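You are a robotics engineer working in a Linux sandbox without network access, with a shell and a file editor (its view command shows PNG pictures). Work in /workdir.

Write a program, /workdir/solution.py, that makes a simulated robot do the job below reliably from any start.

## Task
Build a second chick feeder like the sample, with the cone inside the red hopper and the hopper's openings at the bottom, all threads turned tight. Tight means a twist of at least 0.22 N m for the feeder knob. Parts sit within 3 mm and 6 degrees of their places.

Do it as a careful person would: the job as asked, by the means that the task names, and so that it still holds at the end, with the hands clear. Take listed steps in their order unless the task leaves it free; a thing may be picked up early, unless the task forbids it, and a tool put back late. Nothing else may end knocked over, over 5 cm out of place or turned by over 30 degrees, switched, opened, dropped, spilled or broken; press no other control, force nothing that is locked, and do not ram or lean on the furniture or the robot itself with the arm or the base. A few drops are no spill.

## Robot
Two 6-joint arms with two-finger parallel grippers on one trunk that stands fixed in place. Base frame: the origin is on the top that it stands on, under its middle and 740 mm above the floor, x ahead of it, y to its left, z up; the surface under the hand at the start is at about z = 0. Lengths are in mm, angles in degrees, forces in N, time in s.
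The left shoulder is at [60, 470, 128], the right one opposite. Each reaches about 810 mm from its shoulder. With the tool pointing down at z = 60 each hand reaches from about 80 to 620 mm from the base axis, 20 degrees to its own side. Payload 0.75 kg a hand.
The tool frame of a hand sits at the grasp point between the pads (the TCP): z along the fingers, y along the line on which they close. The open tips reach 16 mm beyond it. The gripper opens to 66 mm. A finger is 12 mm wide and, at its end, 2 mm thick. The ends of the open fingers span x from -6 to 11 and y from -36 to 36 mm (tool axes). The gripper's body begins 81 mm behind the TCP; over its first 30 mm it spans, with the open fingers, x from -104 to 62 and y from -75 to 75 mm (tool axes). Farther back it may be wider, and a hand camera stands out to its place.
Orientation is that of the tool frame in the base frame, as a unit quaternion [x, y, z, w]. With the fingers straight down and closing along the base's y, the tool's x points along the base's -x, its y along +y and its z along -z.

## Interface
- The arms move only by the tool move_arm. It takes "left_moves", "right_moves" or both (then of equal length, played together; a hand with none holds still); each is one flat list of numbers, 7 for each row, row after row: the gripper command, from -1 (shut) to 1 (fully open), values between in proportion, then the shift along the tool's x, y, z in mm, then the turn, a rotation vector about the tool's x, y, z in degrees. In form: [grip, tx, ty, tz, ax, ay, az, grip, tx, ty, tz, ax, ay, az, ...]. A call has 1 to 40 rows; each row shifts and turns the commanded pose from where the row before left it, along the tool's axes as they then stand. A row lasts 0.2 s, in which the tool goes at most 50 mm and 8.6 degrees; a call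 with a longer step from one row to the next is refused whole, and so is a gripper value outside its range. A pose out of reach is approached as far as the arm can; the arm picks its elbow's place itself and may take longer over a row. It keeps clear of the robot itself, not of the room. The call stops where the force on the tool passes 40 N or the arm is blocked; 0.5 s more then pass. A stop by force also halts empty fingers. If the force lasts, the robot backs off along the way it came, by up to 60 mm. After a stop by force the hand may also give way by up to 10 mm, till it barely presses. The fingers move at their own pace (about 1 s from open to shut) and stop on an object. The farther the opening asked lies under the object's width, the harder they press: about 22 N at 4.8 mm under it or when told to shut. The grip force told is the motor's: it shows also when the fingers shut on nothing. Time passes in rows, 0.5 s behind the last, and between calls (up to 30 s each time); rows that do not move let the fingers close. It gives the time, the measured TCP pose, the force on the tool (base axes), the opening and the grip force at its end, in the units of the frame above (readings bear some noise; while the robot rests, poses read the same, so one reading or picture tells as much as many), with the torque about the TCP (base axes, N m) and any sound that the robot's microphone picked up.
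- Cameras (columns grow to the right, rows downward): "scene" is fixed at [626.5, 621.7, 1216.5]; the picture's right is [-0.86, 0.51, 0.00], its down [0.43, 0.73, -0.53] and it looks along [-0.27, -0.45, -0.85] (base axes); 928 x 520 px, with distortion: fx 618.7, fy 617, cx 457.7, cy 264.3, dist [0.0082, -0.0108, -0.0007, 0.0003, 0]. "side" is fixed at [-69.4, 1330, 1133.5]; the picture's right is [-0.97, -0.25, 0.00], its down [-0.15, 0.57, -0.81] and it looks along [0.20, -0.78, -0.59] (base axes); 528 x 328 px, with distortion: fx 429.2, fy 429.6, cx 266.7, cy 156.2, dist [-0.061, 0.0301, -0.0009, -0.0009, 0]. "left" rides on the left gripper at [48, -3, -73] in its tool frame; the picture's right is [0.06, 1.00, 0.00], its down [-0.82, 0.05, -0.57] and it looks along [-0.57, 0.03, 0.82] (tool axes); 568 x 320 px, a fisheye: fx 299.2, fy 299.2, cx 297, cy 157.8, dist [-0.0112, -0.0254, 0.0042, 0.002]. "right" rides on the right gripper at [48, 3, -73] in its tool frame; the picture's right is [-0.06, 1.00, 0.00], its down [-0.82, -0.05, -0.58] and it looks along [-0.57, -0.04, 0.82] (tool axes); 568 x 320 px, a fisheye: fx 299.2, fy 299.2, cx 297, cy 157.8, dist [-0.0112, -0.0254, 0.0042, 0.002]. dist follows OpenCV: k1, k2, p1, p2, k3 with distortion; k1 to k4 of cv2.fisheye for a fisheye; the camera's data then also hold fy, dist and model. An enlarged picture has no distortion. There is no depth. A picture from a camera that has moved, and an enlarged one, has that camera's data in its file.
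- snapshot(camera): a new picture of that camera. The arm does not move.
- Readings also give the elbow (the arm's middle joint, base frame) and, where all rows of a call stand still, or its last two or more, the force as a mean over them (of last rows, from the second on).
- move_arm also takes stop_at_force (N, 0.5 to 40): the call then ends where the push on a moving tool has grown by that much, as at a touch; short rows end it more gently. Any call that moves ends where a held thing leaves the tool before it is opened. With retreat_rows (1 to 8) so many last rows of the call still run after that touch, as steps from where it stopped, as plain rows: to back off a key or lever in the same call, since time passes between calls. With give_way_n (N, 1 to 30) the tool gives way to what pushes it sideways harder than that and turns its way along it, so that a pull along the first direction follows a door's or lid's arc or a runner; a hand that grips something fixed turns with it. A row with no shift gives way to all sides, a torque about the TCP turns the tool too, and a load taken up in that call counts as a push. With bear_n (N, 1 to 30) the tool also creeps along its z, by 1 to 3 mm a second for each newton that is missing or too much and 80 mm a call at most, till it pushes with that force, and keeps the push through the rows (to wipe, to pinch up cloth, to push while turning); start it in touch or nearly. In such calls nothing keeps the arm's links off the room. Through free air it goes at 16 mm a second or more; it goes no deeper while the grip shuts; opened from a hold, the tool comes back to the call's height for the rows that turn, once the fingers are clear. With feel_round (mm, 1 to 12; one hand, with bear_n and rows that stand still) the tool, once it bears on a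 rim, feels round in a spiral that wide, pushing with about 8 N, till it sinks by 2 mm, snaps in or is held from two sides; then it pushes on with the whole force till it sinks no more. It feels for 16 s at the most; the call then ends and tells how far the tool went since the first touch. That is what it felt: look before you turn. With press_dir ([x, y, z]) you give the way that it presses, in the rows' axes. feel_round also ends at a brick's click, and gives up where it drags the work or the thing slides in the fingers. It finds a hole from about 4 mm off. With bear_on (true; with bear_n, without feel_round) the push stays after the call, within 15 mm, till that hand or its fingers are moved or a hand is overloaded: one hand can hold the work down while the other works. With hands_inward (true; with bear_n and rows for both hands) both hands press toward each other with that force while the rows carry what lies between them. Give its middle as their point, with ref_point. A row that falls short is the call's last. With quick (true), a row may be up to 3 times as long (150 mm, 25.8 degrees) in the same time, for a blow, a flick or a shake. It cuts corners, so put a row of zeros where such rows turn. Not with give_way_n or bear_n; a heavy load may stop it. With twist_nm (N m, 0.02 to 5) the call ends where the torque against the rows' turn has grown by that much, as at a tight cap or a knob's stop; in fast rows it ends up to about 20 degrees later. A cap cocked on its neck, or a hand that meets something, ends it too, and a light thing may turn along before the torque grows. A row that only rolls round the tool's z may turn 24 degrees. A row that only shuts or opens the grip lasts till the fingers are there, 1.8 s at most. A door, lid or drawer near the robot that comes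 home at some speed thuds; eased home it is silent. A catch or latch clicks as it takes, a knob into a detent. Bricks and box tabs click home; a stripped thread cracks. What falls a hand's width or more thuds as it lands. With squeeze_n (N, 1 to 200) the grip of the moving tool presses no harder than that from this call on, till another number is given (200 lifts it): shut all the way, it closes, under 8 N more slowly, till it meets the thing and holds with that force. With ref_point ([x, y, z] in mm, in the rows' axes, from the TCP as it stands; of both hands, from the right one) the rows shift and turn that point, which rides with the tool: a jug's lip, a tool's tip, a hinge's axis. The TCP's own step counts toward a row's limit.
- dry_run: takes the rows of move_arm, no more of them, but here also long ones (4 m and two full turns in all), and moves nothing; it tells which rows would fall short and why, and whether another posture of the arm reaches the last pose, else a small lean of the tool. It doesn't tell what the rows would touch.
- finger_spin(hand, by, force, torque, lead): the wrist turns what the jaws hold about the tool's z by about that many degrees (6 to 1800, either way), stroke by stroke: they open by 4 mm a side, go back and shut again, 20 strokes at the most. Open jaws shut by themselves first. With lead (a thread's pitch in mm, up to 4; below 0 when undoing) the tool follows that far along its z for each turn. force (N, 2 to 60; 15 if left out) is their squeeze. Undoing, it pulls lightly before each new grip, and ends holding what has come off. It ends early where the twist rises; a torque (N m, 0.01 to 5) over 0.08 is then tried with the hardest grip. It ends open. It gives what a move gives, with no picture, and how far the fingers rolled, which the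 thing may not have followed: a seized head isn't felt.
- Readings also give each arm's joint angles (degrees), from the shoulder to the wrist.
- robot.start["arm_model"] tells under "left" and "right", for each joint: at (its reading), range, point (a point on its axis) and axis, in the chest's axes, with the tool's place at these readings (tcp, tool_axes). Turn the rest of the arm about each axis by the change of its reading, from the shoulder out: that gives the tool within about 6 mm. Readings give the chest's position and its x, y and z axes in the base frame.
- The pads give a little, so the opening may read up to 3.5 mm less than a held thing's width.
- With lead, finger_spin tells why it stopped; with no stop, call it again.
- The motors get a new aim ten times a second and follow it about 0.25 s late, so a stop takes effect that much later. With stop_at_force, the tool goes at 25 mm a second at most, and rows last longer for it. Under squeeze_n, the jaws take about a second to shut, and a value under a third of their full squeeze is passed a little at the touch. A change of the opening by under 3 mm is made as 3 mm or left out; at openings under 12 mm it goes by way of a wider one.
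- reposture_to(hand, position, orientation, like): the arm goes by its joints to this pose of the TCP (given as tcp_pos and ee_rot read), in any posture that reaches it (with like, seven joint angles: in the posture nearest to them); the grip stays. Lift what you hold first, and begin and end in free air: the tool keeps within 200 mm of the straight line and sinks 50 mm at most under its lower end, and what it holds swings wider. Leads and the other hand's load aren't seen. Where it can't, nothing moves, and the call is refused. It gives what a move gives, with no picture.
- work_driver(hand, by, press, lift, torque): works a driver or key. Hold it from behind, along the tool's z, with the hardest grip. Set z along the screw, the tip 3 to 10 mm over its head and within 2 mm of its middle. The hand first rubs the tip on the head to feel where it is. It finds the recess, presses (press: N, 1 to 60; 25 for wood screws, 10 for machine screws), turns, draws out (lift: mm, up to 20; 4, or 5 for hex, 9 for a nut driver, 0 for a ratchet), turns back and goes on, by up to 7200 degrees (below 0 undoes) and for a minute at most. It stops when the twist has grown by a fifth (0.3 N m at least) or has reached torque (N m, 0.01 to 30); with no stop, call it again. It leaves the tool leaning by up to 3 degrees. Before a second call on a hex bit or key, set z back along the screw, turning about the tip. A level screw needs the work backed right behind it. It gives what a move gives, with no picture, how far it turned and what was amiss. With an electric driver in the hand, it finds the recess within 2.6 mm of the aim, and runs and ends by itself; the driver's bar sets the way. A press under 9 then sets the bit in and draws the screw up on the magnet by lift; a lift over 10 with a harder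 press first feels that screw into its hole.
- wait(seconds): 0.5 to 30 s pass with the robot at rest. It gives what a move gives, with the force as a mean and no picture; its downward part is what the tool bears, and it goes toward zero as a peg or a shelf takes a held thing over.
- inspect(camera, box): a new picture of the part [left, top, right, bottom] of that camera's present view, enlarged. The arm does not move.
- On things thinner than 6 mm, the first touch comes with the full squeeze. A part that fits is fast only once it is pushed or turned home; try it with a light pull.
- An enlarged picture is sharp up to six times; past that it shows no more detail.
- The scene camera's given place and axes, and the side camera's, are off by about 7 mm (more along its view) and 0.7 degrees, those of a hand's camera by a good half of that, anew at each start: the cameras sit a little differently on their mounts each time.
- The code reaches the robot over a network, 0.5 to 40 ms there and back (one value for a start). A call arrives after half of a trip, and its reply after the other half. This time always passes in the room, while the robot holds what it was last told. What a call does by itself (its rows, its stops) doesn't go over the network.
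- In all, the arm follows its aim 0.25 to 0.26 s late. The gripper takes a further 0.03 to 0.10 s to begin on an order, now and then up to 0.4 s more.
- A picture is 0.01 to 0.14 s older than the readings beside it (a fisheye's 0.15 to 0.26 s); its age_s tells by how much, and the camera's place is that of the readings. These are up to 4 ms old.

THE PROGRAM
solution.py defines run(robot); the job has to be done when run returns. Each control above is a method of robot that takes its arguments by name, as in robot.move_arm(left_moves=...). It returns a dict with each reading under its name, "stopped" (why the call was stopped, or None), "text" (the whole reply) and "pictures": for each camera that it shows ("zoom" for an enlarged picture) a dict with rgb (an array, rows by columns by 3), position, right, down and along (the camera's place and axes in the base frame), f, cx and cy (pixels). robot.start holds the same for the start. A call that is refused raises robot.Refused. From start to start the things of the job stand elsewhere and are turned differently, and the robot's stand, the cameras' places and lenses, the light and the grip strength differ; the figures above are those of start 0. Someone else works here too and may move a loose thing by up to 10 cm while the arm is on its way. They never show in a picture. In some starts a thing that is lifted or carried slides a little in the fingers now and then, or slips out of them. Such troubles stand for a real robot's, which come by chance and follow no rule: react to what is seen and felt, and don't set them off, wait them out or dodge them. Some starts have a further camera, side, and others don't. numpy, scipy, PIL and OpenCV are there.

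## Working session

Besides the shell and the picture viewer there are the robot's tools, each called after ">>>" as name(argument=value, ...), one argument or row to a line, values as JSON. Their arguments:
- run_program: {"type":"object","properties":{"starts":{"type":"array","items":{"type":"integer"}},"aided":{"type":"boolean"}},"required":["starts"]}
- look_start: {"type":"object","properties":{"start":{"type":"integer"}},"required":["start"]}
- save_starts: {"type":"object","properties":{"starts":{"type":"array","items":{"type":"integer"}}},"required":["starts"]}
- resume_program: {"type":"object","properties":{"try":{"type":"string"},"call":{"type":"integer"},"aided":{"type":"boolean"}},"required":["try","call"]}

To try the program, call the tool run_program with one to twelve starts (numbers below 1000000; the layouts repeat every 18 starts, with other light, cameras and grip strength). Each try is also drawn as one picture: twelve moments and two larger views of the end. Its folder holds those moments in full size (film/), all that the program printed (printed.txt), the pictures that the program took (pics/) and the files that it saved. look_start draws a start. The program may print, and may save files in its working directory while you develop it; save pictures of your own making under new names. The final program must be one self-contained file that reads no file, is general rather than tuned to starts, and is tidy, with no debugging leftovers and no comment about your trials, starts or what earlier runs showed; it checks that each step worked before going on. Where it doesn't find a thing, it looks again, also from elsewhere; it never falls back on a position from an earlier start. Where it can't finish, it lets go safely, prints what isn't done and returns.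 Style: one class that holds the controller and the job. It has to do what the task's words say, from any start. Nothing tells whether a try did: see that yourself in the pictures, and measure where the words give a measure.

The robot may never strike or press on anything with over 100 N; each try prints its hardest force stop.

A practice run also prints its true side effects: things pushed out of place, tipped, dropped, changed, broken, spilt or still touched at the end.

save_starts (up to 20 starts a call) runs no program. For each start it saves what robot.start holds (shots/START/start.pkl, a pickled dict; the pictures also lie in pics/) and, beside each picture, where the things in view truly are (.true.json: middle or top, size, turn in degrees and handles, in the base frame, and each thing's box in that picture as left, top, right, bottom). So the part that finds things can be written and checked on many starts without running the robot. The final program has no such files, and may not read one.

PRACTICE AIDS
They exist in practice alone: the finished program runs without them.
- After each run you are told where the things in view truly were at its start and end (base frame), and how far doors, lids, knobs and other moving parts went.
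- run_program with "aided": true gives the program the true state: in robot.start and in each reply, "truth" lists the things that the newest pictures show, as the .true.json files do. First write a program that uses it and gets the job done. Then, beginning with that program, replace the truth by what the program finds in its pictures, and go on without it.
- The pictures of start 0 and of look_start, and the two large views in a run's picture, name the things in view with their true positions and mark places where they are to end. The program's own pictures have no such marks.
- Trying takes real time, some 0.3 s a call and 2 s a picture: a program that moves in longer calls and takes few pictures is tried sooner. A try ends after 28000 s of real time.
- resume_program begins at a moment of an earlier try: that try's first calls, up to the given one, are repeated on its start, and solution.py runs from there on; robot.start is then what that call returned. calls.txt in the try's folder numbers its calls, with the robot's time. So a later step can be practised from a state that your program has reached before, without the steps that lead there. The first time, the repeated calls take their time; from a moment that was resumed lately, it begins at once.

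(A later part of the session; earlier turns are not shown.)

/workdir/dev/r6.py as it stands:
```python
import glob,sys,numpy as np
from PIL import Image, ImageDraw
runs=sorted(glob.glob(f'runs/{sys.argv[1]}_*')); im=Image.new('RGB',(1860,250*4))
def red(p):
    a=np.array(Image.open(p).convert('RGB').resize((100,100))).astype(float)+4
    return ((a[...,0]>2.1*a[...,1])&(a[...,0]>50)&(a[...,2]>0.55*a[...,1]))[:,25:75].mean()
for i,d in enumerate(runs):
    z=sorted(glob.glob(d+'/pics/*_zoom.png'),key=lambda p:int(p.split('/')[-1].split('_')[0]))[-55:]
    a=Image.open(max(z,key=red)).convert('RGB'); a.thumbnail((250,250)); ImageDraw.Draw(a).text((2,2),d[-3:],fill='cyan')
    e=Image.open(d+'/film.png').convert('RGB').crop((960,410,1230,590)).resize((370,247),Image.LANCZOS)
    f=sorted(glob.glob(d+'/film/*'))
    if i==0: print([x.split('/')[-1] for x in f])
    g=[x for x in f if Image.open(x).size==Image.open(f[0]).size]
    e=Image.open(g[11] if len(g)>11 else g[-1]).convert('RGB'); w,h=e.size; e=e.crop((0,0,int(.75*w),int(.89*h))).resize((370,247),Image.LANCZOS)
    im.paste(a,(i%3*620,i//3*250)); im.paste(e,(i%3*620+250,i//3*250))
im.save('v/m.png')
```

View /workdir/v/m.png

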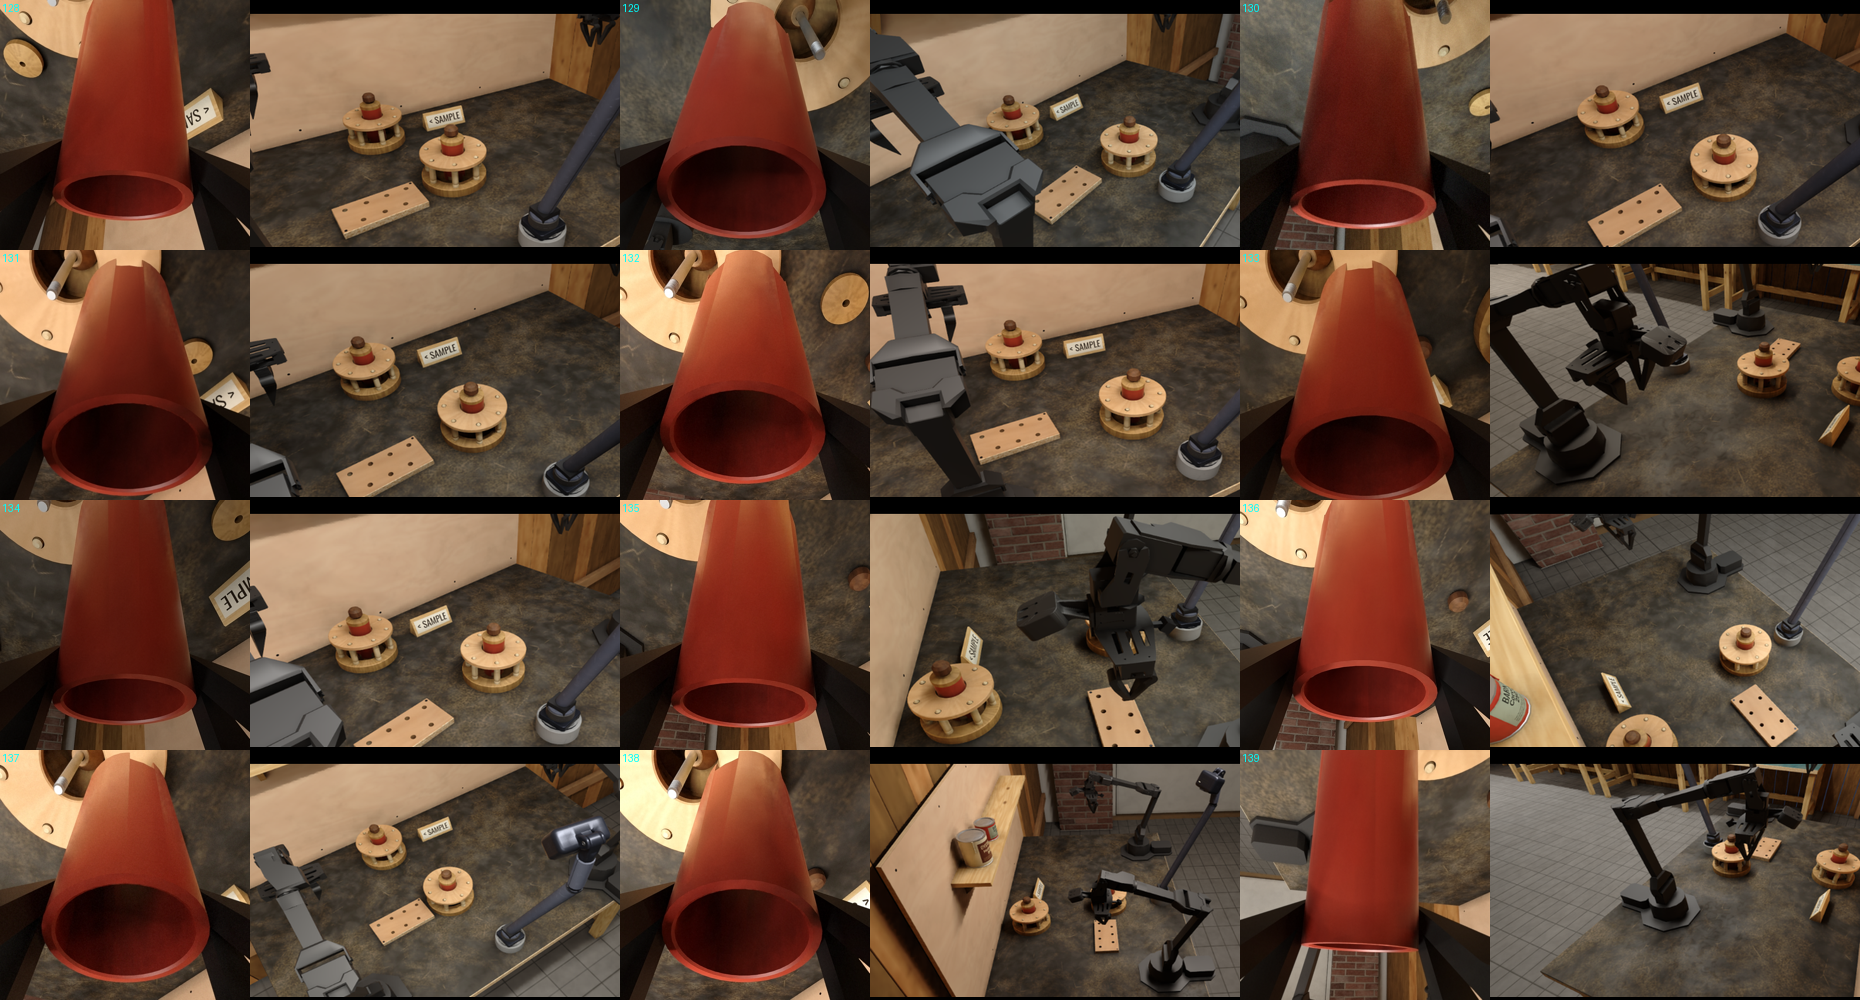

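>>> run_program(
  starts=[140,141,142,143,144,145,146,147,148,149,150,151],
)

```text
start 140: the program ran to its end; ended at 1151 s after 716 calls; force stops 0; side effects: none; picture: runs/062_start140/film.png
truly, at the start (base frame, mm): feeder dish middle [217.0, 8.0, 83.0], turned -17.0 degrees; guard bar middle [313.0, 425.0, 51.0], turned -90.0 degrees; guard bar middle [313.0, 375.0, 51.0], turned -90.0 degrees; guard bar middle [313.0, 325.0, 51.0], turned -90.0 degrees; guard bar middle [313.0, 275.0, 51.0], turned -90.0 degrees; guard bar middle [257.0, 400.0, 51.0], turned -90.0 degrees; guard bar middle [257.0, 350.0, 51.0], turned -90.0 degrees; guard bar middle [257.0, 300.0, 51.0], turned -90.0 degrees; spreader cone middle [427.0, 229.0, 24.0], turned -145.0 degrees; guard ring middle [466.0, -273.0, 6.0], turned 72.0 degrees; hopper tube middle [436.0, 404.0, 63.0], turned 108.0 degrees; hopper lid middle [227.0, -180.0, 12.0], turned 116.0 degrees; feeder knob middle [456.0, -46.0, 16.0], turned -166.0 degrees; sample feeder middle [620.0, 240.0, 91.0], turned -80.0 degrees; sample sign middle [610.0, 10.0, 30.0], turned -94.0 degrees
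truly, at the end (base frame, mm): feeder dish middle [221.0, 21.0, 83.0], turned -128.0 degrees; guard bar middle [179.0, -34.0, 59.0], turned 164.0 degrees; guard bar middle [237.0, -47.0, 59.0], turned 104.0 degrees; guard bar middle [283.0, 51.0, 59.0], turned 141.0 degrees; guard bar middle [284.0, -9.0, 59.0], turned 126.0 degrees; guard bar middle [152.0, 20.0, 59.0], turned -178.0 degrees; guard bar middle [178.0, 74.0, 59.0], turned 127.0 degrees; guard bar middle [237.0, 88.0, 59.0], turned 172.0 degrees; spreader cone middle [221.0, 20.0, 34.0], turned -41.0 degrees; guard ring middle [222.0, 20.0, 96.0], turned -25.0 degrees; hopper tube middle [221.0, 19.0, 72.0], turned -64.0 degrees; hopper lid middle [221.0, 20.0, 139.0], turned 14.0 degrees; feeder knob middle [221.0, 21.0, 166.0], turned 65.0 degrees
Setback: the lid isn't between the fingers any more.
The feeder is built and its knob is tight.

start 141: the program ran to its end; ended at 1104 s after 712 calls; force stops 0; side effects: none; picture: runs/062_start141/film.png
truly, at the start (base frame, mm): feeder dish middle [345.0, 79.0, 83.0], turned 9.0 degrees; guard bar middle [313.0, 375.0, 51.0], turned -90.0 degrees; guard bar middle [313.0, 325.0, 51.0], turned -90.0 degrees; guard bar middle [313.0, 275.0, 51.0], turned -90.0 degrees; guard bar middle [313.0, 225.0, 51.0], turned -90.0 degrees; guard bar middle [257.0, 350.0, 51.0], turned -90.0 degrees; guard bar middle [257.0, 300.0, 51.0], turned -90.0 degrees; guard bar middle [257.0, 250.0, 51.0], turned -90.0 degrees; spreader cone middle [411.0, 323.0, 24.0], turned -146.0 degrees; guard ring middle [135.0, -195.0, 6.0], turned 11.0 degrees; hopper tube middle [82.0, 84.0, 63.0], turned -43.0 degrees; hopper lid middle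 [430.0, -134.0, 12.0], turned -13.0 degrees; feeder knob middle [532.0, -144.0, 16.0], turned -104.0 degrees; sample feeder middle [620.0, 190.0, 91.0], turned -80.0 degrees; sample sign middle [610.0, -40.0, 30.0], turned -94.0 degrees
truly, at the end (base frame, mm): feeder dish middle [346.0, 87.0, 83.0], turned -44.0 degrees; guard bar middle [395.0, 40.0, 59.0], turned -110.0 degrees; guard bar middle [280.0, 108.0, 59.0], turned 170.0 degrees; guard bar middle [321.0, 151.0, 59.0], turned -135.0 degrees; guard bar middle [381.0, 146.0, 59.0], turned -151.0 degrees; guard bar middle [340.0, 18.0, 59.0], turned -164.0 degrees; guard bar middle [288.0, 49.0, 59.0], turned -145.0 degrees; guard bar middle [414.0, 96.0, 59.0], turned 174.0 degrees; spreader cone middle [345.0, 86.0, 34.0], turned -126.0 degrees; guard ring middle [345.0, 86.0, 96.0], turned 8.0 degrees; hopper tube middle [345.0, 86.0, 72.0], turned -64.0 degrees; hopper lid middle [345.0, 87.0, 139.0], turned -57.0 degrees; feeder knob middle [346.0, 87.0, 166.0], turned -54.0 degrees
Setback: the lid isn't between the fingers any more.
The feeder is built and its knob is tight.

start 142: the program ran to its end; ended at 1146 s after 726 calls; force stops 0; side effects: none; picture: runs/062_start142/film.png
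truly, at the start (base frame, mm): feeder dish middle [169.0, -4.0, 83.0], turned 92.0 degrees; guard bar middle [313.0, 325.0, 51.0], turned -90.0 degrees; guard bar middle [313.0, 275.0, 51.0], turned -90.0 degrees; guard bar middle [313.0, 225.0, 51.0], turned -90.0 degrees; guard bar middle [313.0, 175.0, 51.0], turned -90.0 degrees; guard bar middle [257.0, 300.0, 51.0], turned -90.0 degrees; guard bar middle [257.0, 250.0, 51.0], turned -90.0 degrees; guard bar middle [257.0, 200.0, 51.0], turned -90.0 degrees; spreader cone middle [429.0, 199.0, 24.0], turned 152.0 degrees; guard ring middle [180.0, -264.0, 6.0], turned -131.0 degrees; hopper tube middle [415.0, 300.0, 63.0], turned 179.0 degrees; hopper lid middle [453.0, -250.0, 12.0], turned -12.0 degrees; feeder knob middle [534.0, -71.0, 16.0], turned 26.0 degrees; sample feeder middle [620.0, 140.0, 91.0], turned -80.0 degrees; sample sign middle [610.0, -90.0, 30.0], turned -94.0 degrees
truly, at the end (base frame, mm): feeder dish middle [152.0, -15.0, 83.0], turned 110.0 degrees; guard bar middle [144.0, -84.0, 59.0], turned -94.0 degrees; guard bar middle [93.0, -53.0, 59.0], turned 1.0 degrees; guard bar middle [86.0, 7.0, 59.0], turned -81.0 degrees; guard bar middle [128.0, 50.0, 59.0], turned -97.0 degrees; guard bar middle [201.0, -63.0, 59.0], turned -105.0 degrees; guard bar middle [220.0, -6.0, 59.0], turned -51.0 degrees; guard bar middle [188.0, 44.0, 59.0], turned -117.0 degrees; spreader cone middle [151.0, -15.0, 34.0], turned 52.0 degrees; guard ring middle [152.0, -14.0, 96.0], turned -147.0 degrees; hopper tube middle [150.0, -15.0, 72.0], turned 138.0 degrees; hopper lid middle [151.0, -15.0, 139.0], turned 52.0 degrees; feeder knob middle [152.0, -15.0, 166.0], turned 57.0 degrees
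The feeder is built and its knob is tight.

start 143: the program ran to its end; ended at 1209 s after 744 calls; force stops 0; side effects: none; picture: runs/062_start143/film.png
truly, at the start (base frame, mm): feeder dish middle [298.0, -1.0, 83.0], turned -178.0 degrees; guard bar middle [263.0, 375.0, 51.0], turned -90.0 degrees; guard bar middle [263.0, 325.0, 51.0], turned -90.0 degrees; guard bar middle [263.0, 275.0, 51.0], turned -90.0 degrees; guard bar middle [263.0, 225.0, 51.0], turned -90.0 degrees; guard bar middle [207.0, 350.0, 51.0], turned -90.0 degrees; guard bar middle [207.0, 300.0, 51.0], turned -90.0 degrees; guard bar middle [207.0, 250.0, 51.0], turned -90.0 degrees; spreader cone middle [384.0, 210.0, 24.0], turned -145.0 degrees; guard ring middle [149.0, -273.0, 6.0], turned 144.0 degrees; hopper tube middle [399.0, 348.0, 63.0], turned 174.0 degrees; hopper lid middle [489.0, -231.0, 12.0], turned 140.0 degrees; feeder knob middle [477.0, 11.0, 16.0], turned -91.0 degrees; sample feeder middle [570.0, 190.0, 91.0], turned -80.0 degrees; sample sign middle [560.0, -40.0, 30.0], turned -94.0 degrees
truly, at the end (base frame, mm): feeder dish middle [281.0, 32.0, 83.0], turned 120.0 degrees; guard bar middle [286.0, -36.0, 59.0], turned -155.0 degrees; guard bar middle [338.0, -6.0, 59.0], turned -99.0 degrees; guard bar middle [346.0, 53.0, 59.0], turned -166.0 degrees; guard bar middle [306.0, 97.0, 59.0], turned -166.0 degrees; guard bar middle [230.0, -15.0, 59.0], turned -133.0 degrees; guard bar middle [212.0, 42.0, 59.0], turned -174.0 degrees; guard bar middle [246.0, 92.0, 59.0], turned -122.0 degrees; spreader cone middle [280.0, 32.0, 34.0], turned 4.0 degrees; guard ring middle [281.0, 31.0, 96.0], turned -137.0 degrees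; hopper tube middle [280.0, 32.0, 72.0], turned 69.0 degrees; hopper lid middle [280.0, 32.0, 139.0], turned 110.0 degrees; feeder knob middle [281.0, 32.0, 166.0], turned 166.0 degrees; oyster shell tin middle [648.0, 373.0, 593.0], turned -80.0 degrees
Setback: the ring isn't where it was.
The feeder is built and its knob is tight.

start 144: the program ran to its end; ended at 1221 s after 773 calls; force stops 0; side effects: none; picture: runs/062_start144/film.png
truly, at the start (base frame, mm): feeder dish middle [454.0, -128.0, 83.0], turned 85.0 degrees; guard bar middle [313.0, 325.0, 51.0], turned -90.0 degrees; guard bar middle [313.0, 275.0, 51.0], turned -90.0 degrees; guard bar middle [313.0, 225.0, 51.0], turned -90.0 degrees; guard bar middle [313.0, 175.0, 51.0], turned -90.0 degrees; guard bar middle [257.0, 300.0, 51.0], turned -90.0 degrees; guard bar middle [257.0, 250.0, 51.0], turned -90.0 degrees; guard bar middle [257.0, 200.0, 51.0], turned -90.0 degrees; spreader cone middle [406.0, 189.0, 24.0], turned -44.0 degrees; guard ring middle [194.0, -271.0, 6.0], turned 143.0 degrees; hopper tube middle [482.0, 387.0, 63.0], turned -151.0 degrees; hopper lid middle [227.0, -59.0, 12.0], turned -122.0 degrees; feeder knob middle [360.0, -393.0, 16.0], turned -58.0 degrees; sample feeder middle [620.0, 140.0, 91.0], turned -80.0 degrees; sample sign middle [610.0, -90.0, 30.0], turned -94.0 degrees
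truly, at the end (base frame, mm): feeder dish middle [317.0, 56.0, 83.0], turned 24.0 degrees; guard bar middle [248.0, 58.0, 59.0], turned -172.0 degrees; guard bar middle [276.0, 111.0, 59.0], turned -121.0 degrees; guard bar middle [334.0, 122.0, 59.0], turned -172.0 degrees; guard bar middle [380.0, 83.0, 59.0], turned -174.0 degrees; guard bar middle [272.0, 3.0, 59.0], turned 159.0 degrees; guard bar middle [330.0, -12.0, 59.0], turned -143.0 degrees; guard bar middle [378.0, 23.0, 59.0], turned 150.0 degrees; spreader cone middle [317.0, 55.0, 34.0], turned -52.0 degrees; guard ring middle [317.0, 55.0, 96.0], turned 127.0 degrees; hopper tube middle [317.0, 54.0, 72.0], turned 84.0 degrees; hopper lid middle [317.0, 55.0, 139.0], turned 127.0 degrees; feeder knob middle [317.0, 56.0, 166.0], turned -40.0 degrees
Setback: the dish isn't where it was.
The feeder is built and its knob is tight.

start 145: the program ran to its end; ended at 1130 s after 706 calls; force stops 0; side effects: none; picture: runs/062_start145/film.png
truly, at the start (base frame, mm): feeder dish middle [247.0, 113.0, 83.0], turned -127.0 degrees; guard bar middle [313.0, 425.0, 51.0], turned -90.0 degrees; guard bar middle [313.0, 375.0, 51.0], turned -90.0 degrees; guard bar middle [313.0, 325.0, 51.0], turned -90.0 degrees; guard bar middle [313.0, 275.0, 51.0], turned -90.0 degrees; guard bar middle [257.0, 400.0, 51.0], turned -90.0 degrees; guard bar middle [257.0, 350.0, 51.0], turned -90.0 degrees; guard bar middle [257.0, 300.0, 51.0], turned -90.0 degrees; spreader cone middle [430.0, 322.0, 24.0], turned -44.0 degrees; guard ring middle [209.0, -243.0, 6.0], turned 146.0 degrees; hopper tube middle [376.0, 411.0, 63.0], turned 65.0 degrees; hopper lid middle [560.0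, -150.0, 12.0], turned -58.0 degrees; feeder knob middle [325.0, -52.0, 16.0], turned -149.0 degrees; sample feeder middle [620.0, 240.0, 91.0], turned -80.0 degrees; sample sign middle [610.0, 10.0, 30.0], turned -94.0 degrees
truly, at the end (base frame, mm): feeder dish middle [235.0, 121.0, 83.0], turned 146.0 degrees; guard bar middle [178.0, 159.0, 59.0], turned 108.0 degrees; guard bar middle [229.0, 190.0, 59.0], turned 129.0 degrees; guard bar middle [303.0, 112.0, 59.0], turned 172.0 degrees; guard bar middle [285.0, 169.0, 59.0], turned 154.0 degrees; guard bar middle [169.0, 100.0, 59.0], turned -163.0 degrees; guard bar middle [211.0, 57.0, 59.0], turned -173.0 degrees; guard bar middle [270.0, 62.0, 59.0], turned -145.0 degrees; spreader cone middle [235.0, 121.0, 34.0], turned 54.0 degrees; guard ring middle [236.0, 121.0, 96.0], turned 146.0 degrees; hopper tube middle [235.0, 121.0, 72.0], turned -74.0 degrees; hopper lid middle [235.0, 121.0, 139.0], turned -106.0 degrees; feeder knob middle [235.0, 121.0, 166.0], turned 176.0 degrees
The feeder is built and its knob is tight.

start 146: the program ran to its end; ended at 1152 s after 740 calls; force stops 0; side effects: none; picture: runs/062_start146/film.png
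truly, at the start (base frame, mm): feeder dish middle [315.0, 35.0, 83.0], turned -158.0 degrees; guard bar middle [313.0, 325.0, 51.0], turned -90.0 degrees; guard bar middle [313.0, 275.0, 51.0], turned -90.0 degrees; guard bar middle [313.0, 225.0, 51.0], turned -90.0 degrees; guard bar middle [313.0, 175.0, 51.0], turned -90.0 degrees; guard bar middle [257.0, 300.0, 51.0], turned -90.0 degrees; guard bar middle [257.0, 250.0, 51.0], turned -90.0 degrees; guard bar middle [257.0, 200.0, 51.0], turned -90.0 degrees; spreader cone middle [437.0, 209.0, 24.0], turned -30.0 degrees; guard ring middle [340.0, -353.0, 6.0], turned -91.0 degrees; hopper tube middle [136.0, 163.0, 63.0], turned -101.0 degrees; hopper lid middle [299.0, -159.0, 12.0], turned 77.0 degrees; feeder knob middle [439.0, -139.0, 16.0], turned 159.0 degrees; sample feeder middle [620.0, 140.0, 91.0], turned -80.0 degrees; sample sign middle [610.0, -90.0, 30.0], turned -94.0 degrees
truly, at the end (base frame, mm): feeder dish middle [308.0, 50.0, 83.0], turned -118.0 degrees; guard bar middle [336.0, -13.0, 59.0], turned -24.0 degrees; guard bar middle [276.0, -11.0, 59.0], turned 0.0 degrees; guard bar middle [241.0, 38.0, 59.0], turned -53.0 degrees; guard bar middle [256.0, 95.0, 59.0], turned -56.0 degrees; guard bar middle [375.0, 33.0, 59.0], turned -90.0 degrees; guard bar middle [364.0, 92.0, 59.0], turned -27.0 degrees; guard bar middle [311.0, 120.0, 59.0], turned -91.0 degrees; spreader cone middle [309.0, 51.0, 34.0], turned 65.0 degrees; guard ring middle [308.0, 51.0, 96.0], turned -15.0 degrees; hopper tube middle [309.0, 51.0, 72.0], turned -43.0 degrees; hopper lid middle [309.0, 51.0, 139.0], turned 156.0 degrees; feeder knob middle [308.0, 50.0, 166.0], turned 125.0 degrees
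The feeder is built and its knob is tight.

start 147: the program ran to its end; ended at 1294 s after 782 calls; force stops 0; side effects: none; picture: runs/062_start147/film.png
truly, at the start (base frame, mm): feeder dish middle [278.0, -94.0, 83.0], turned 60.0 degrees; guard bar middle [263.0, 275.0, 51.0], turned -90.0 degrees; guard bar middle [263.0, 225.0, 51.0], turned -90.0 degrees; guard bar middle [263.0, 175.0, 51.0], turned -90.0 degrees; guard bar middle [263.0, 125.0, 51.0], turned -90.0 degrees; guard bar middle [207.0, 250.0, 51.0], turned -90.0 degrees; guard bar middle [207.0, 200.0, 51.0], turned -90.0 degrees; guard bar middle [207.0, 150.0, 51.0], turned -90.0 degrees; spreader cone middle [422.0, 143.0, 24.0], turned 139.0 degrees; guard ring middle [245.0, -361.0, 6.0], turned 97.0 degrees; hopper tube middle [103.0, 304.0, 63.0], turned -121.0 degrees; hopper lid middle [441.0, -265.0, 12.0], turned 61.0 degrees; feeder knob middle [455.0, -153.0, 16.0], turned -115.0 degrees; sample feeder middle [570.0, 90.0, 91.0], turned -80.0 degrees; sample sign middle [560.0, -140.0, 30.0], turned -94.0 degrees
truly, at the end (base frame, mm): feeder dish middle [179.0, -38.0, 83.0], turned -126.0 degrees; guard bar middle [240.0, -6.0, 59.0], turned 31.0 degrees; guard bar middle [242.0, -66.0, 59.0], turned 95.0 degrees; guard bar middle [197.0, -105.0, 59.0], turned 44.0 degrees; guard bar middle [191.0, 29.0, 59.0], turned 64.0 degrees; guard bar middle [134.0, 13.0, 59.0], turned 69.0 degrees; guard bar middle [110.0, -42.0, 59.0], turned 119.0 degrees; guard bar middle [138.0, -94.0, 59.0], turned 61.0 degrees; spreader cone middle [180.0, -39.0, 34.0], turned 2.0 degrees; guard ring middle [179.0, -40.0, 96.0], turned -23.0 degrees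; hopper tube middle [180.0, -38.0, 72.0], turned 38.0 degrees; hopper lid middle [180.0, -38.0, 139.0], turned -93.0 degrees; feeder knob middle [179.0, -38.0, 166.0], turned 58.0 degrees
Setback: the cone isn't where it was.
The feeder is built and its knob is tight.

start 148: the program ran to its end; ended at 1208 s after 748 calls; force stops 0; side effects: none; picture: runs/062_start148/film.png
truly, at the start (base frame, mm): feeder dish middle [213.0, -11.0, 83.0], turned -45.0 degrees; guard bar middle [263.0, 325.0, 51.0], turned -90.0 degrees; guard bar middle [263.0, 275.0, 51.0], turned -90.0 degrees; guard bar middle [263.0, 225.0, 51.0], turned -90.0 degrees; guard bar middle [263.0, 175.0, 51.0], turned -90.0 degrees; guard bar middle [207.0, 300.0, 51.0], turned -90.0 degrees; guard bar middle [207.0, 250.0, 51.0], turned -90.0 degrees; guard bar middle [207.0, 200.0, 51.0], turned -90.0 degrees; spreader cone middle [372.0, 177.0, 24.0], turned 70.0 degrees; guard ring middle [254.0, -295.0, 6.0], turned -90.0 degrees; hopper tube middle [421.0, 333.0, 63.0], turned 12.0 degrees; hopper lid middle [456.0, -158.0, 12.0], turned 166.0 degrees; feeder knob middle [409.0, 16.0, 16.0], turned -31.0 degrees; sample sign middle [560.0, -90.0, 30.0], turned -94.0 degrees; sample feeder middle [570.0, 140.0, 91.0], turned -80.0 degrees; barn red tin middle [648.0, 163.0, 573.0], turned -82.0 degrees
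truly, at the end (base frame, mm): feeder dish middle [210.0, -3.0, 83.0], turned -135.0 degrees; guard bar middle [161.0, -52.0, 59.0], turned 163.0 degrees; guard bar middle [217.0, -71.0, 59.0], turned -156.0 degrees; guard bar middle [268.0, -40.0, 59.0], turned 149.0 degrees; guard bar middle [275.0, 19.0, 59.0], turned 164.0 degrees; guard bar middle [142.0, 5.0, 59.0], turned 155.0 degrees; guard bar middle [174.0, 56.0, 59.0], turned 126.0 degrees; guard bar middle [233.0, 62.0, 59.0], turned -168.0 degrees; spreader cone middle [210.0, -4.0, 34.0], turned 179.0 degrees; guard ring middle [211.0, -3.0, 96.0], turned -135.0 degrees; hopper tube middle [210.0, -4.0, 72.0], turned -126.0 degrees; hopper lid middle [210.0, -4.0, 139.0], turned 112.0 degrees; feeder knob middle [210.0, -3.0, 166.0], turned -155.0 degrees; oyster shell tin middle [648.0, 323.0, 593.0], turned -80.0 degrees
The feeder is built and its knob is tight.

start 149: the program ran to its end; ended at 1120 s after 717 calls; force stops 0; side effects: none; picture: runs/062_start149/film.png
truly, at the start (base frame, mm): feeder dish middle [297.0, 47.0, 83.0], turned -32.0 degrees; guard bar middle [313.0, 375.0, 51.0], turned -90.0 degrees; guard bar middle [313.0, 325.0, 51.0], turned -90.0 degrees; guard bar middle [313.0, 275.0, 51.0], turned -90.0 degrees; guard bar middle [313.0, 225.0, 51.0], turned -90.0 degrees; guard bar middle [257.0, 350.0, 51.0], turned -90.0 degrees; guard bar middle [257.0, 300.0, 51.0], turned -90.0 degrees; guard bar middle [257.0, 250.0, 51.0], turned -90.0 degrees; spreader cone middle [449.0, 214.0, 24.0], turned -46.0 degrees; guard ring middle [330.0, -215.0, 6.0], turned 112.0 degrees; hopper tube middle [401.0, 344.0, 63.0], turned -109.0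 degrees; hopper lid middle [510.0, 17.0, 12.0], turned 36.0 degrees; feeder knob middle [521.0, -134.0, 16.0], turned -129.0 degrees; sample feeder middle [620.0, 190.0, 91.0], turned -80.0 degrees; sample sign middle [610.0, -40.0, 30.0], turned -94.0 degrees
truly, at the end (base frame, mm): feeder dish middle [301.0, 62.0, 83.0], turned -108.0 degrees; guard bar middle [242.0, 97.0, 59.0], turned 147.0 degrees; guard bar middle [340.0, 5.0, 59.0], turned -113.0 degrees; guard bar middle [370.0, 56.0, 59.0], turned 165.0 degrees; guard bar middle [349.0, 112.0, 59.0], turned 177.0 degrees; guard bar middle [237.0, 38.0, 59.0], turned -153.0 degrees; guard bar middle [280.0, -4.0, 59.0], turned 178.0 degrees; guard bar middle [292.0, 130.0, 59.0], turned -155.0 degrees; spreader cone middle [301.0, 61.0, 34.0], turned 170.0 degrees; guard ring middle [302.0, 62.0, 96.0], turned 98.0 degrees; hopper tube middle [301.0, 61.0, 72.0], turned 137.0 degrees; hopper lid middle [301.0, 62.0, 139.0], turned -35.0 degrees; feeder knob middle [301.0, 62.0, 166.0], turned -104.0 degrees
The feeder is built and its knob is tight.

start 150: the program ran to its end; ended at 1161 s after 727 calls; force stops 0; side effects: none; picture: runs/062_start150/film.png
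truly, at the start (base frame, mm): feeder dish middle [227.0, 48.0, 83.0], turned -88.0 degrees; guard bar middle [313.0, 425.0, 51.0], turned -90.0 degrees; guard bar middle [313.0, 375.0, 51.0], turned -90.0 degrees; guard bar middle [313.0, 325.0, 51.0], turned -90.0 degrees; guard bar middle [313.0, 275.0, 51.0], turned -90.0 degrees; guard bar middle [257.0, 400.0, 51.0], turned -90.0 degrees; guard bar middle [257.0, 350.0, 51.0], turned -90.0 degrees; guard bar middle [257.0, 300.0, 51.0], turned -90.0 degrees; spreader cone middle [418.0, 226.0, 24.0], turned -173.0 degrees; guard ring middle [411.0, -294.0, 6.0], turned 19.0 degrees; hopper tube middle [137.0, 331.0, 63.0], turned 161.0 degrees; hopper lid middle [415.0, 68.0, 12.0], turned -77.0 degrees; feeder knob middle [523.0, 20.0, 16.0], turned -76.0 degrees; sample sign middle [610.0, 10.0, 30.0], turned -94.0 degrees; sample feeder middle [620.0, 240.0, 91.0], turned -80.0 degrees
truly, at the end (base frame, mm): feeder dish middle [237.0, 64.0, 83.0], turned -5.0 degrees; guard bar middle [275.0, 6.0, 59.0], turned -59.0 degrees; guard bar middle [215.0, -2.0, 59.0], turned 0.0 degrees; guard bar middle [178.0, 99.0, 59.0], turned -26.0 degrees; guard bar middle [172.0, 39.0, 59.0], turned -40.0 degrees; guard bar middle [305.0, 57.0, 59.0], turned 0.0 degrees; guard bar middle [284.0, 114.0, 59.0], turned -13.0 degrees; guard bar middle [227.0, 132.0, 59.0], turned 18.0 degrees; spreader cone middle [237.0, 64.0, 34.0], turned -91.0 degrees; guard ring middle [236.0, 64.0, 96.0], turned 150.0 degrees; hopper tube middle [237.0, 64.0, 72.0], turned -124.0 degrees; hopper lid middle [237.0, 64.0, 139.0], turned -16.0 degrees; feeder knob middle [237.0, 64.0, 166.0], turned -70.0 degrees
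The feeder is built and its knob is tight.

start 151: the program ran to its end; ended at 1213 s after 754 calls; force stops 0; side effects: none; picture: runs/062_start151/film.png
truly, at the start (base frame, mm): feeder dish middle [359.0, 39.0, 83.0], turned -66.0 degrees; guard bar middle [313.0, 375.0, 51.0], turned -90.0 degrees; guard bar middle [313.0, 325.0, 51.0], turned -90.0 degrees; guard bar middle [313.0, 275.0, 51.0], turned -90.0 degrees; guard bar middle [313.0, 225.0, 51.0], turned -90.0 degrees; guard bar middle [257.0, 350.0, 51.0], turned -90.0 degrees; guard bar middle [257.0, 300.0, 51.0], turned -90.0 degrees; guard bar middle [257.0, 250.0, 51.0], turned -90.0 degrees; spreader cone middle [408.0, 203.0, 24.0], turned 2.0 degrees; guard ring middle [294.0, -259.0, 6.0], turned 142.0 degrees; hopper tube middle [407.0, 362.0, 63.0], turned -98.0 degrees; hopper lid middle [594.0, -230.0, 12.0], turned -130.0 degrees; feeder knob middle [528.0, 51.0, 16.0], turned 100.0 degrees; sample sign middle [610.0, -40.0, 30.0], turned -94.0 degrees; sample feeder middle [620.0, 190.0, 91.0], turned -80.0 degrees
truly, at the end (base frame, mm): feeder dish middle [353.0, 87.0, 83.0], turned -118.0 degrees; guard bar middle [286.0, 75.0, 59.0], turned -163.0 degrees; guard bar middle [420.0, 70.0, 59.0], turned -84.0 degrees; guard bar middle [409.0, 128.0, 59.0], turned -151.0 degrees; guard bar middle [356.0, 156.0, 59.0], turned -154.0 degrees; guard bar middle [321.0, 27.0, 59.0], turned -107.0 degrees; guard bar middle [381.0, 24.0, 59.0], turned -135.0 degrees; guard bar middle [301.0, 132.0, 59.0], turned -110.0 degrees; spreader cone middle [354.0, 87.0, 34.0], turned 19.0 degrees; guard ring middle [354.0, 88.0, 96.0], turned 139.0 degrees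; hopper tube middle [354.0, 88.0, 72.0], turned 174.0 degrees; hopper lid middle [354.0, 88.0, 139.0], turned -142.0 degrees; feeder knob middle [353.0, 87.0, 166.0], turned -9.0 degrees
Setback: the ring isn't seen on its seat.
The feeder is built and its knob is tight.
```

```bash
cd /workdir; python3 dev/r6.py 062; md5sum solution.py runs/061_start128/solution.py runs/062_start151/solution.py; grep -H Setback runs/06[12]_*/printed.txt | sed 's#runs/06._start##; s#/printed.txt##'
```

```text
['00_0s.png', '01_47s.png', '02_89s.png', '03_136s.png', '04_198s.png', '05_278s.png', '06_387s.png', '07_545s.png', '08_749s.png', '09_875s.png', '10_1025s.png', '11_1151s.png']
e2fc52d7a608f126773f2355c2030308  solution.py
e2fc52d7a608f126773f2355c2030308  runs/061_start128/solution.py
e2fc52d7a608f126773f2355c2030308  runs/062_start151/solution.py
135:Setback: the cone isn't where it was.
135:Setback: the knob isn't between the fingers any more.
138:Setback: the cone isn't where it was.
138:Setback: the lid isn't between the fingers any more.
139:Setback: the ring isn't where it was.
140:Setback: the lid isn't between the fingers any more.
141:Setback: the lid isn't between the fingers any more.
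143:Setback: the ring isn't where it was.
144:Setback: the dish isn't where it was.
147:Setback: the cone isn't where it was.
151:Setback: the ring isn't seen on its seat.
```

View /workdir/v/m.png

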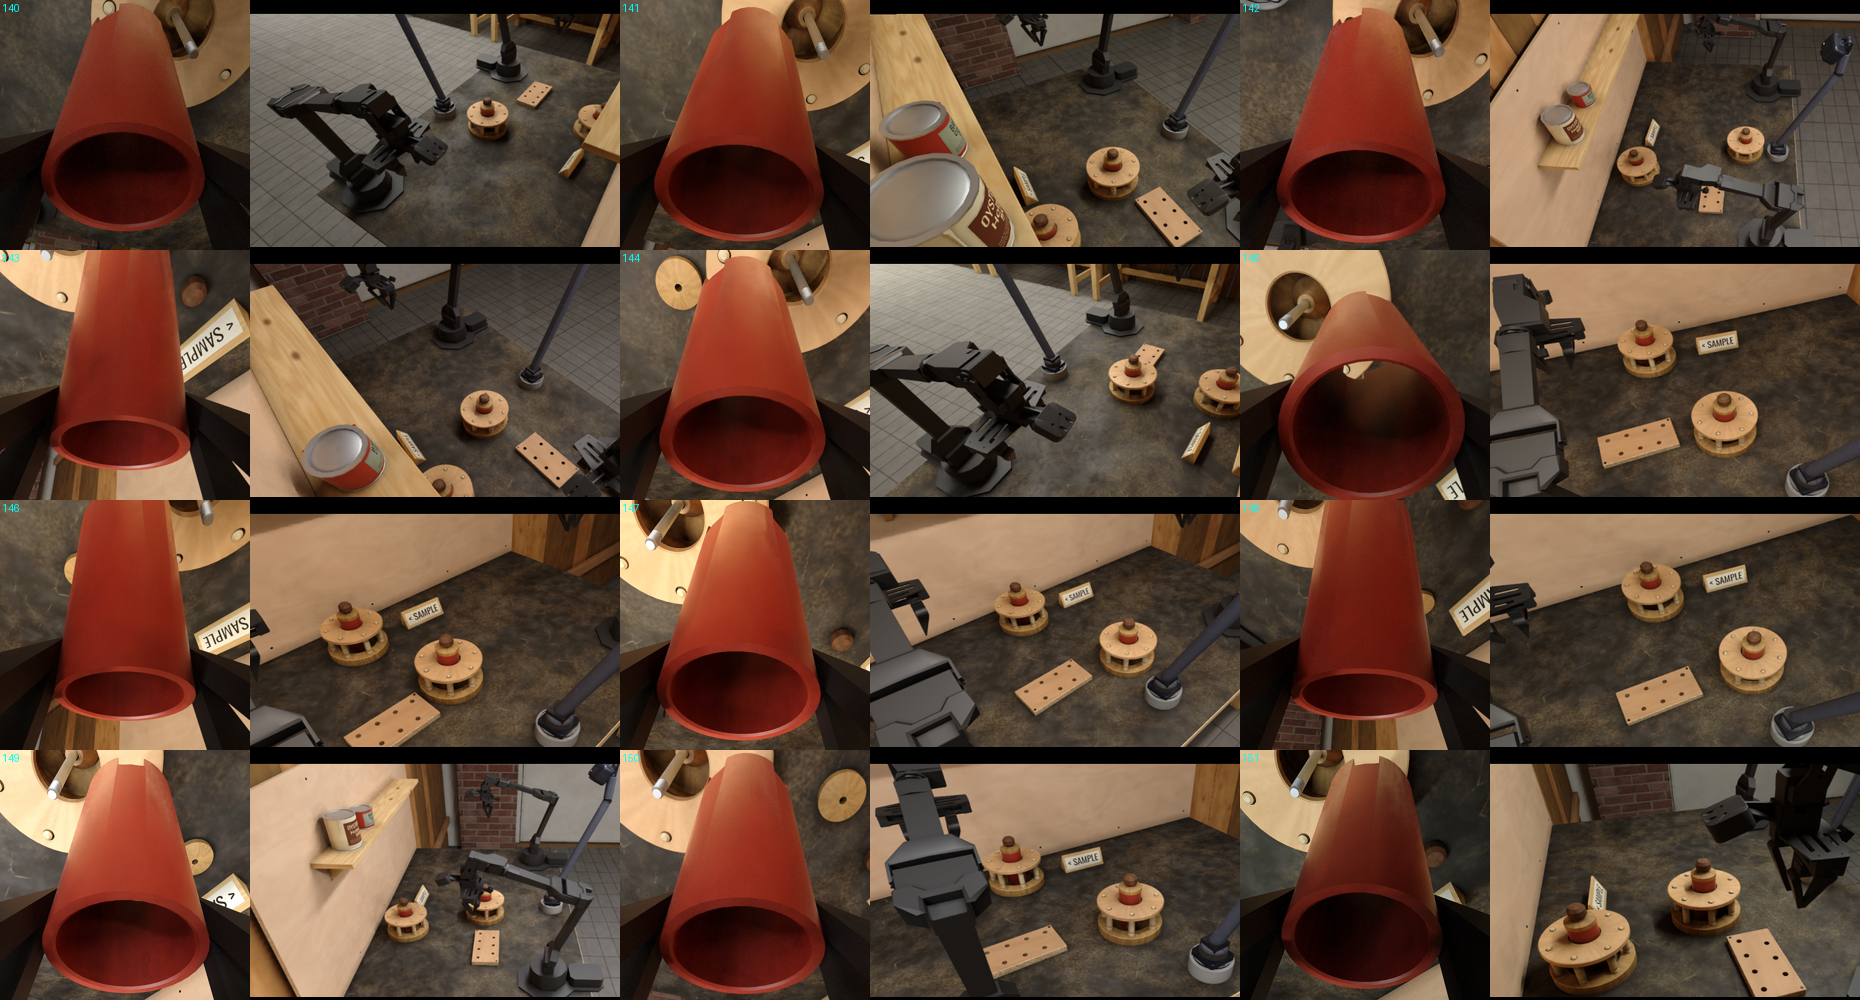

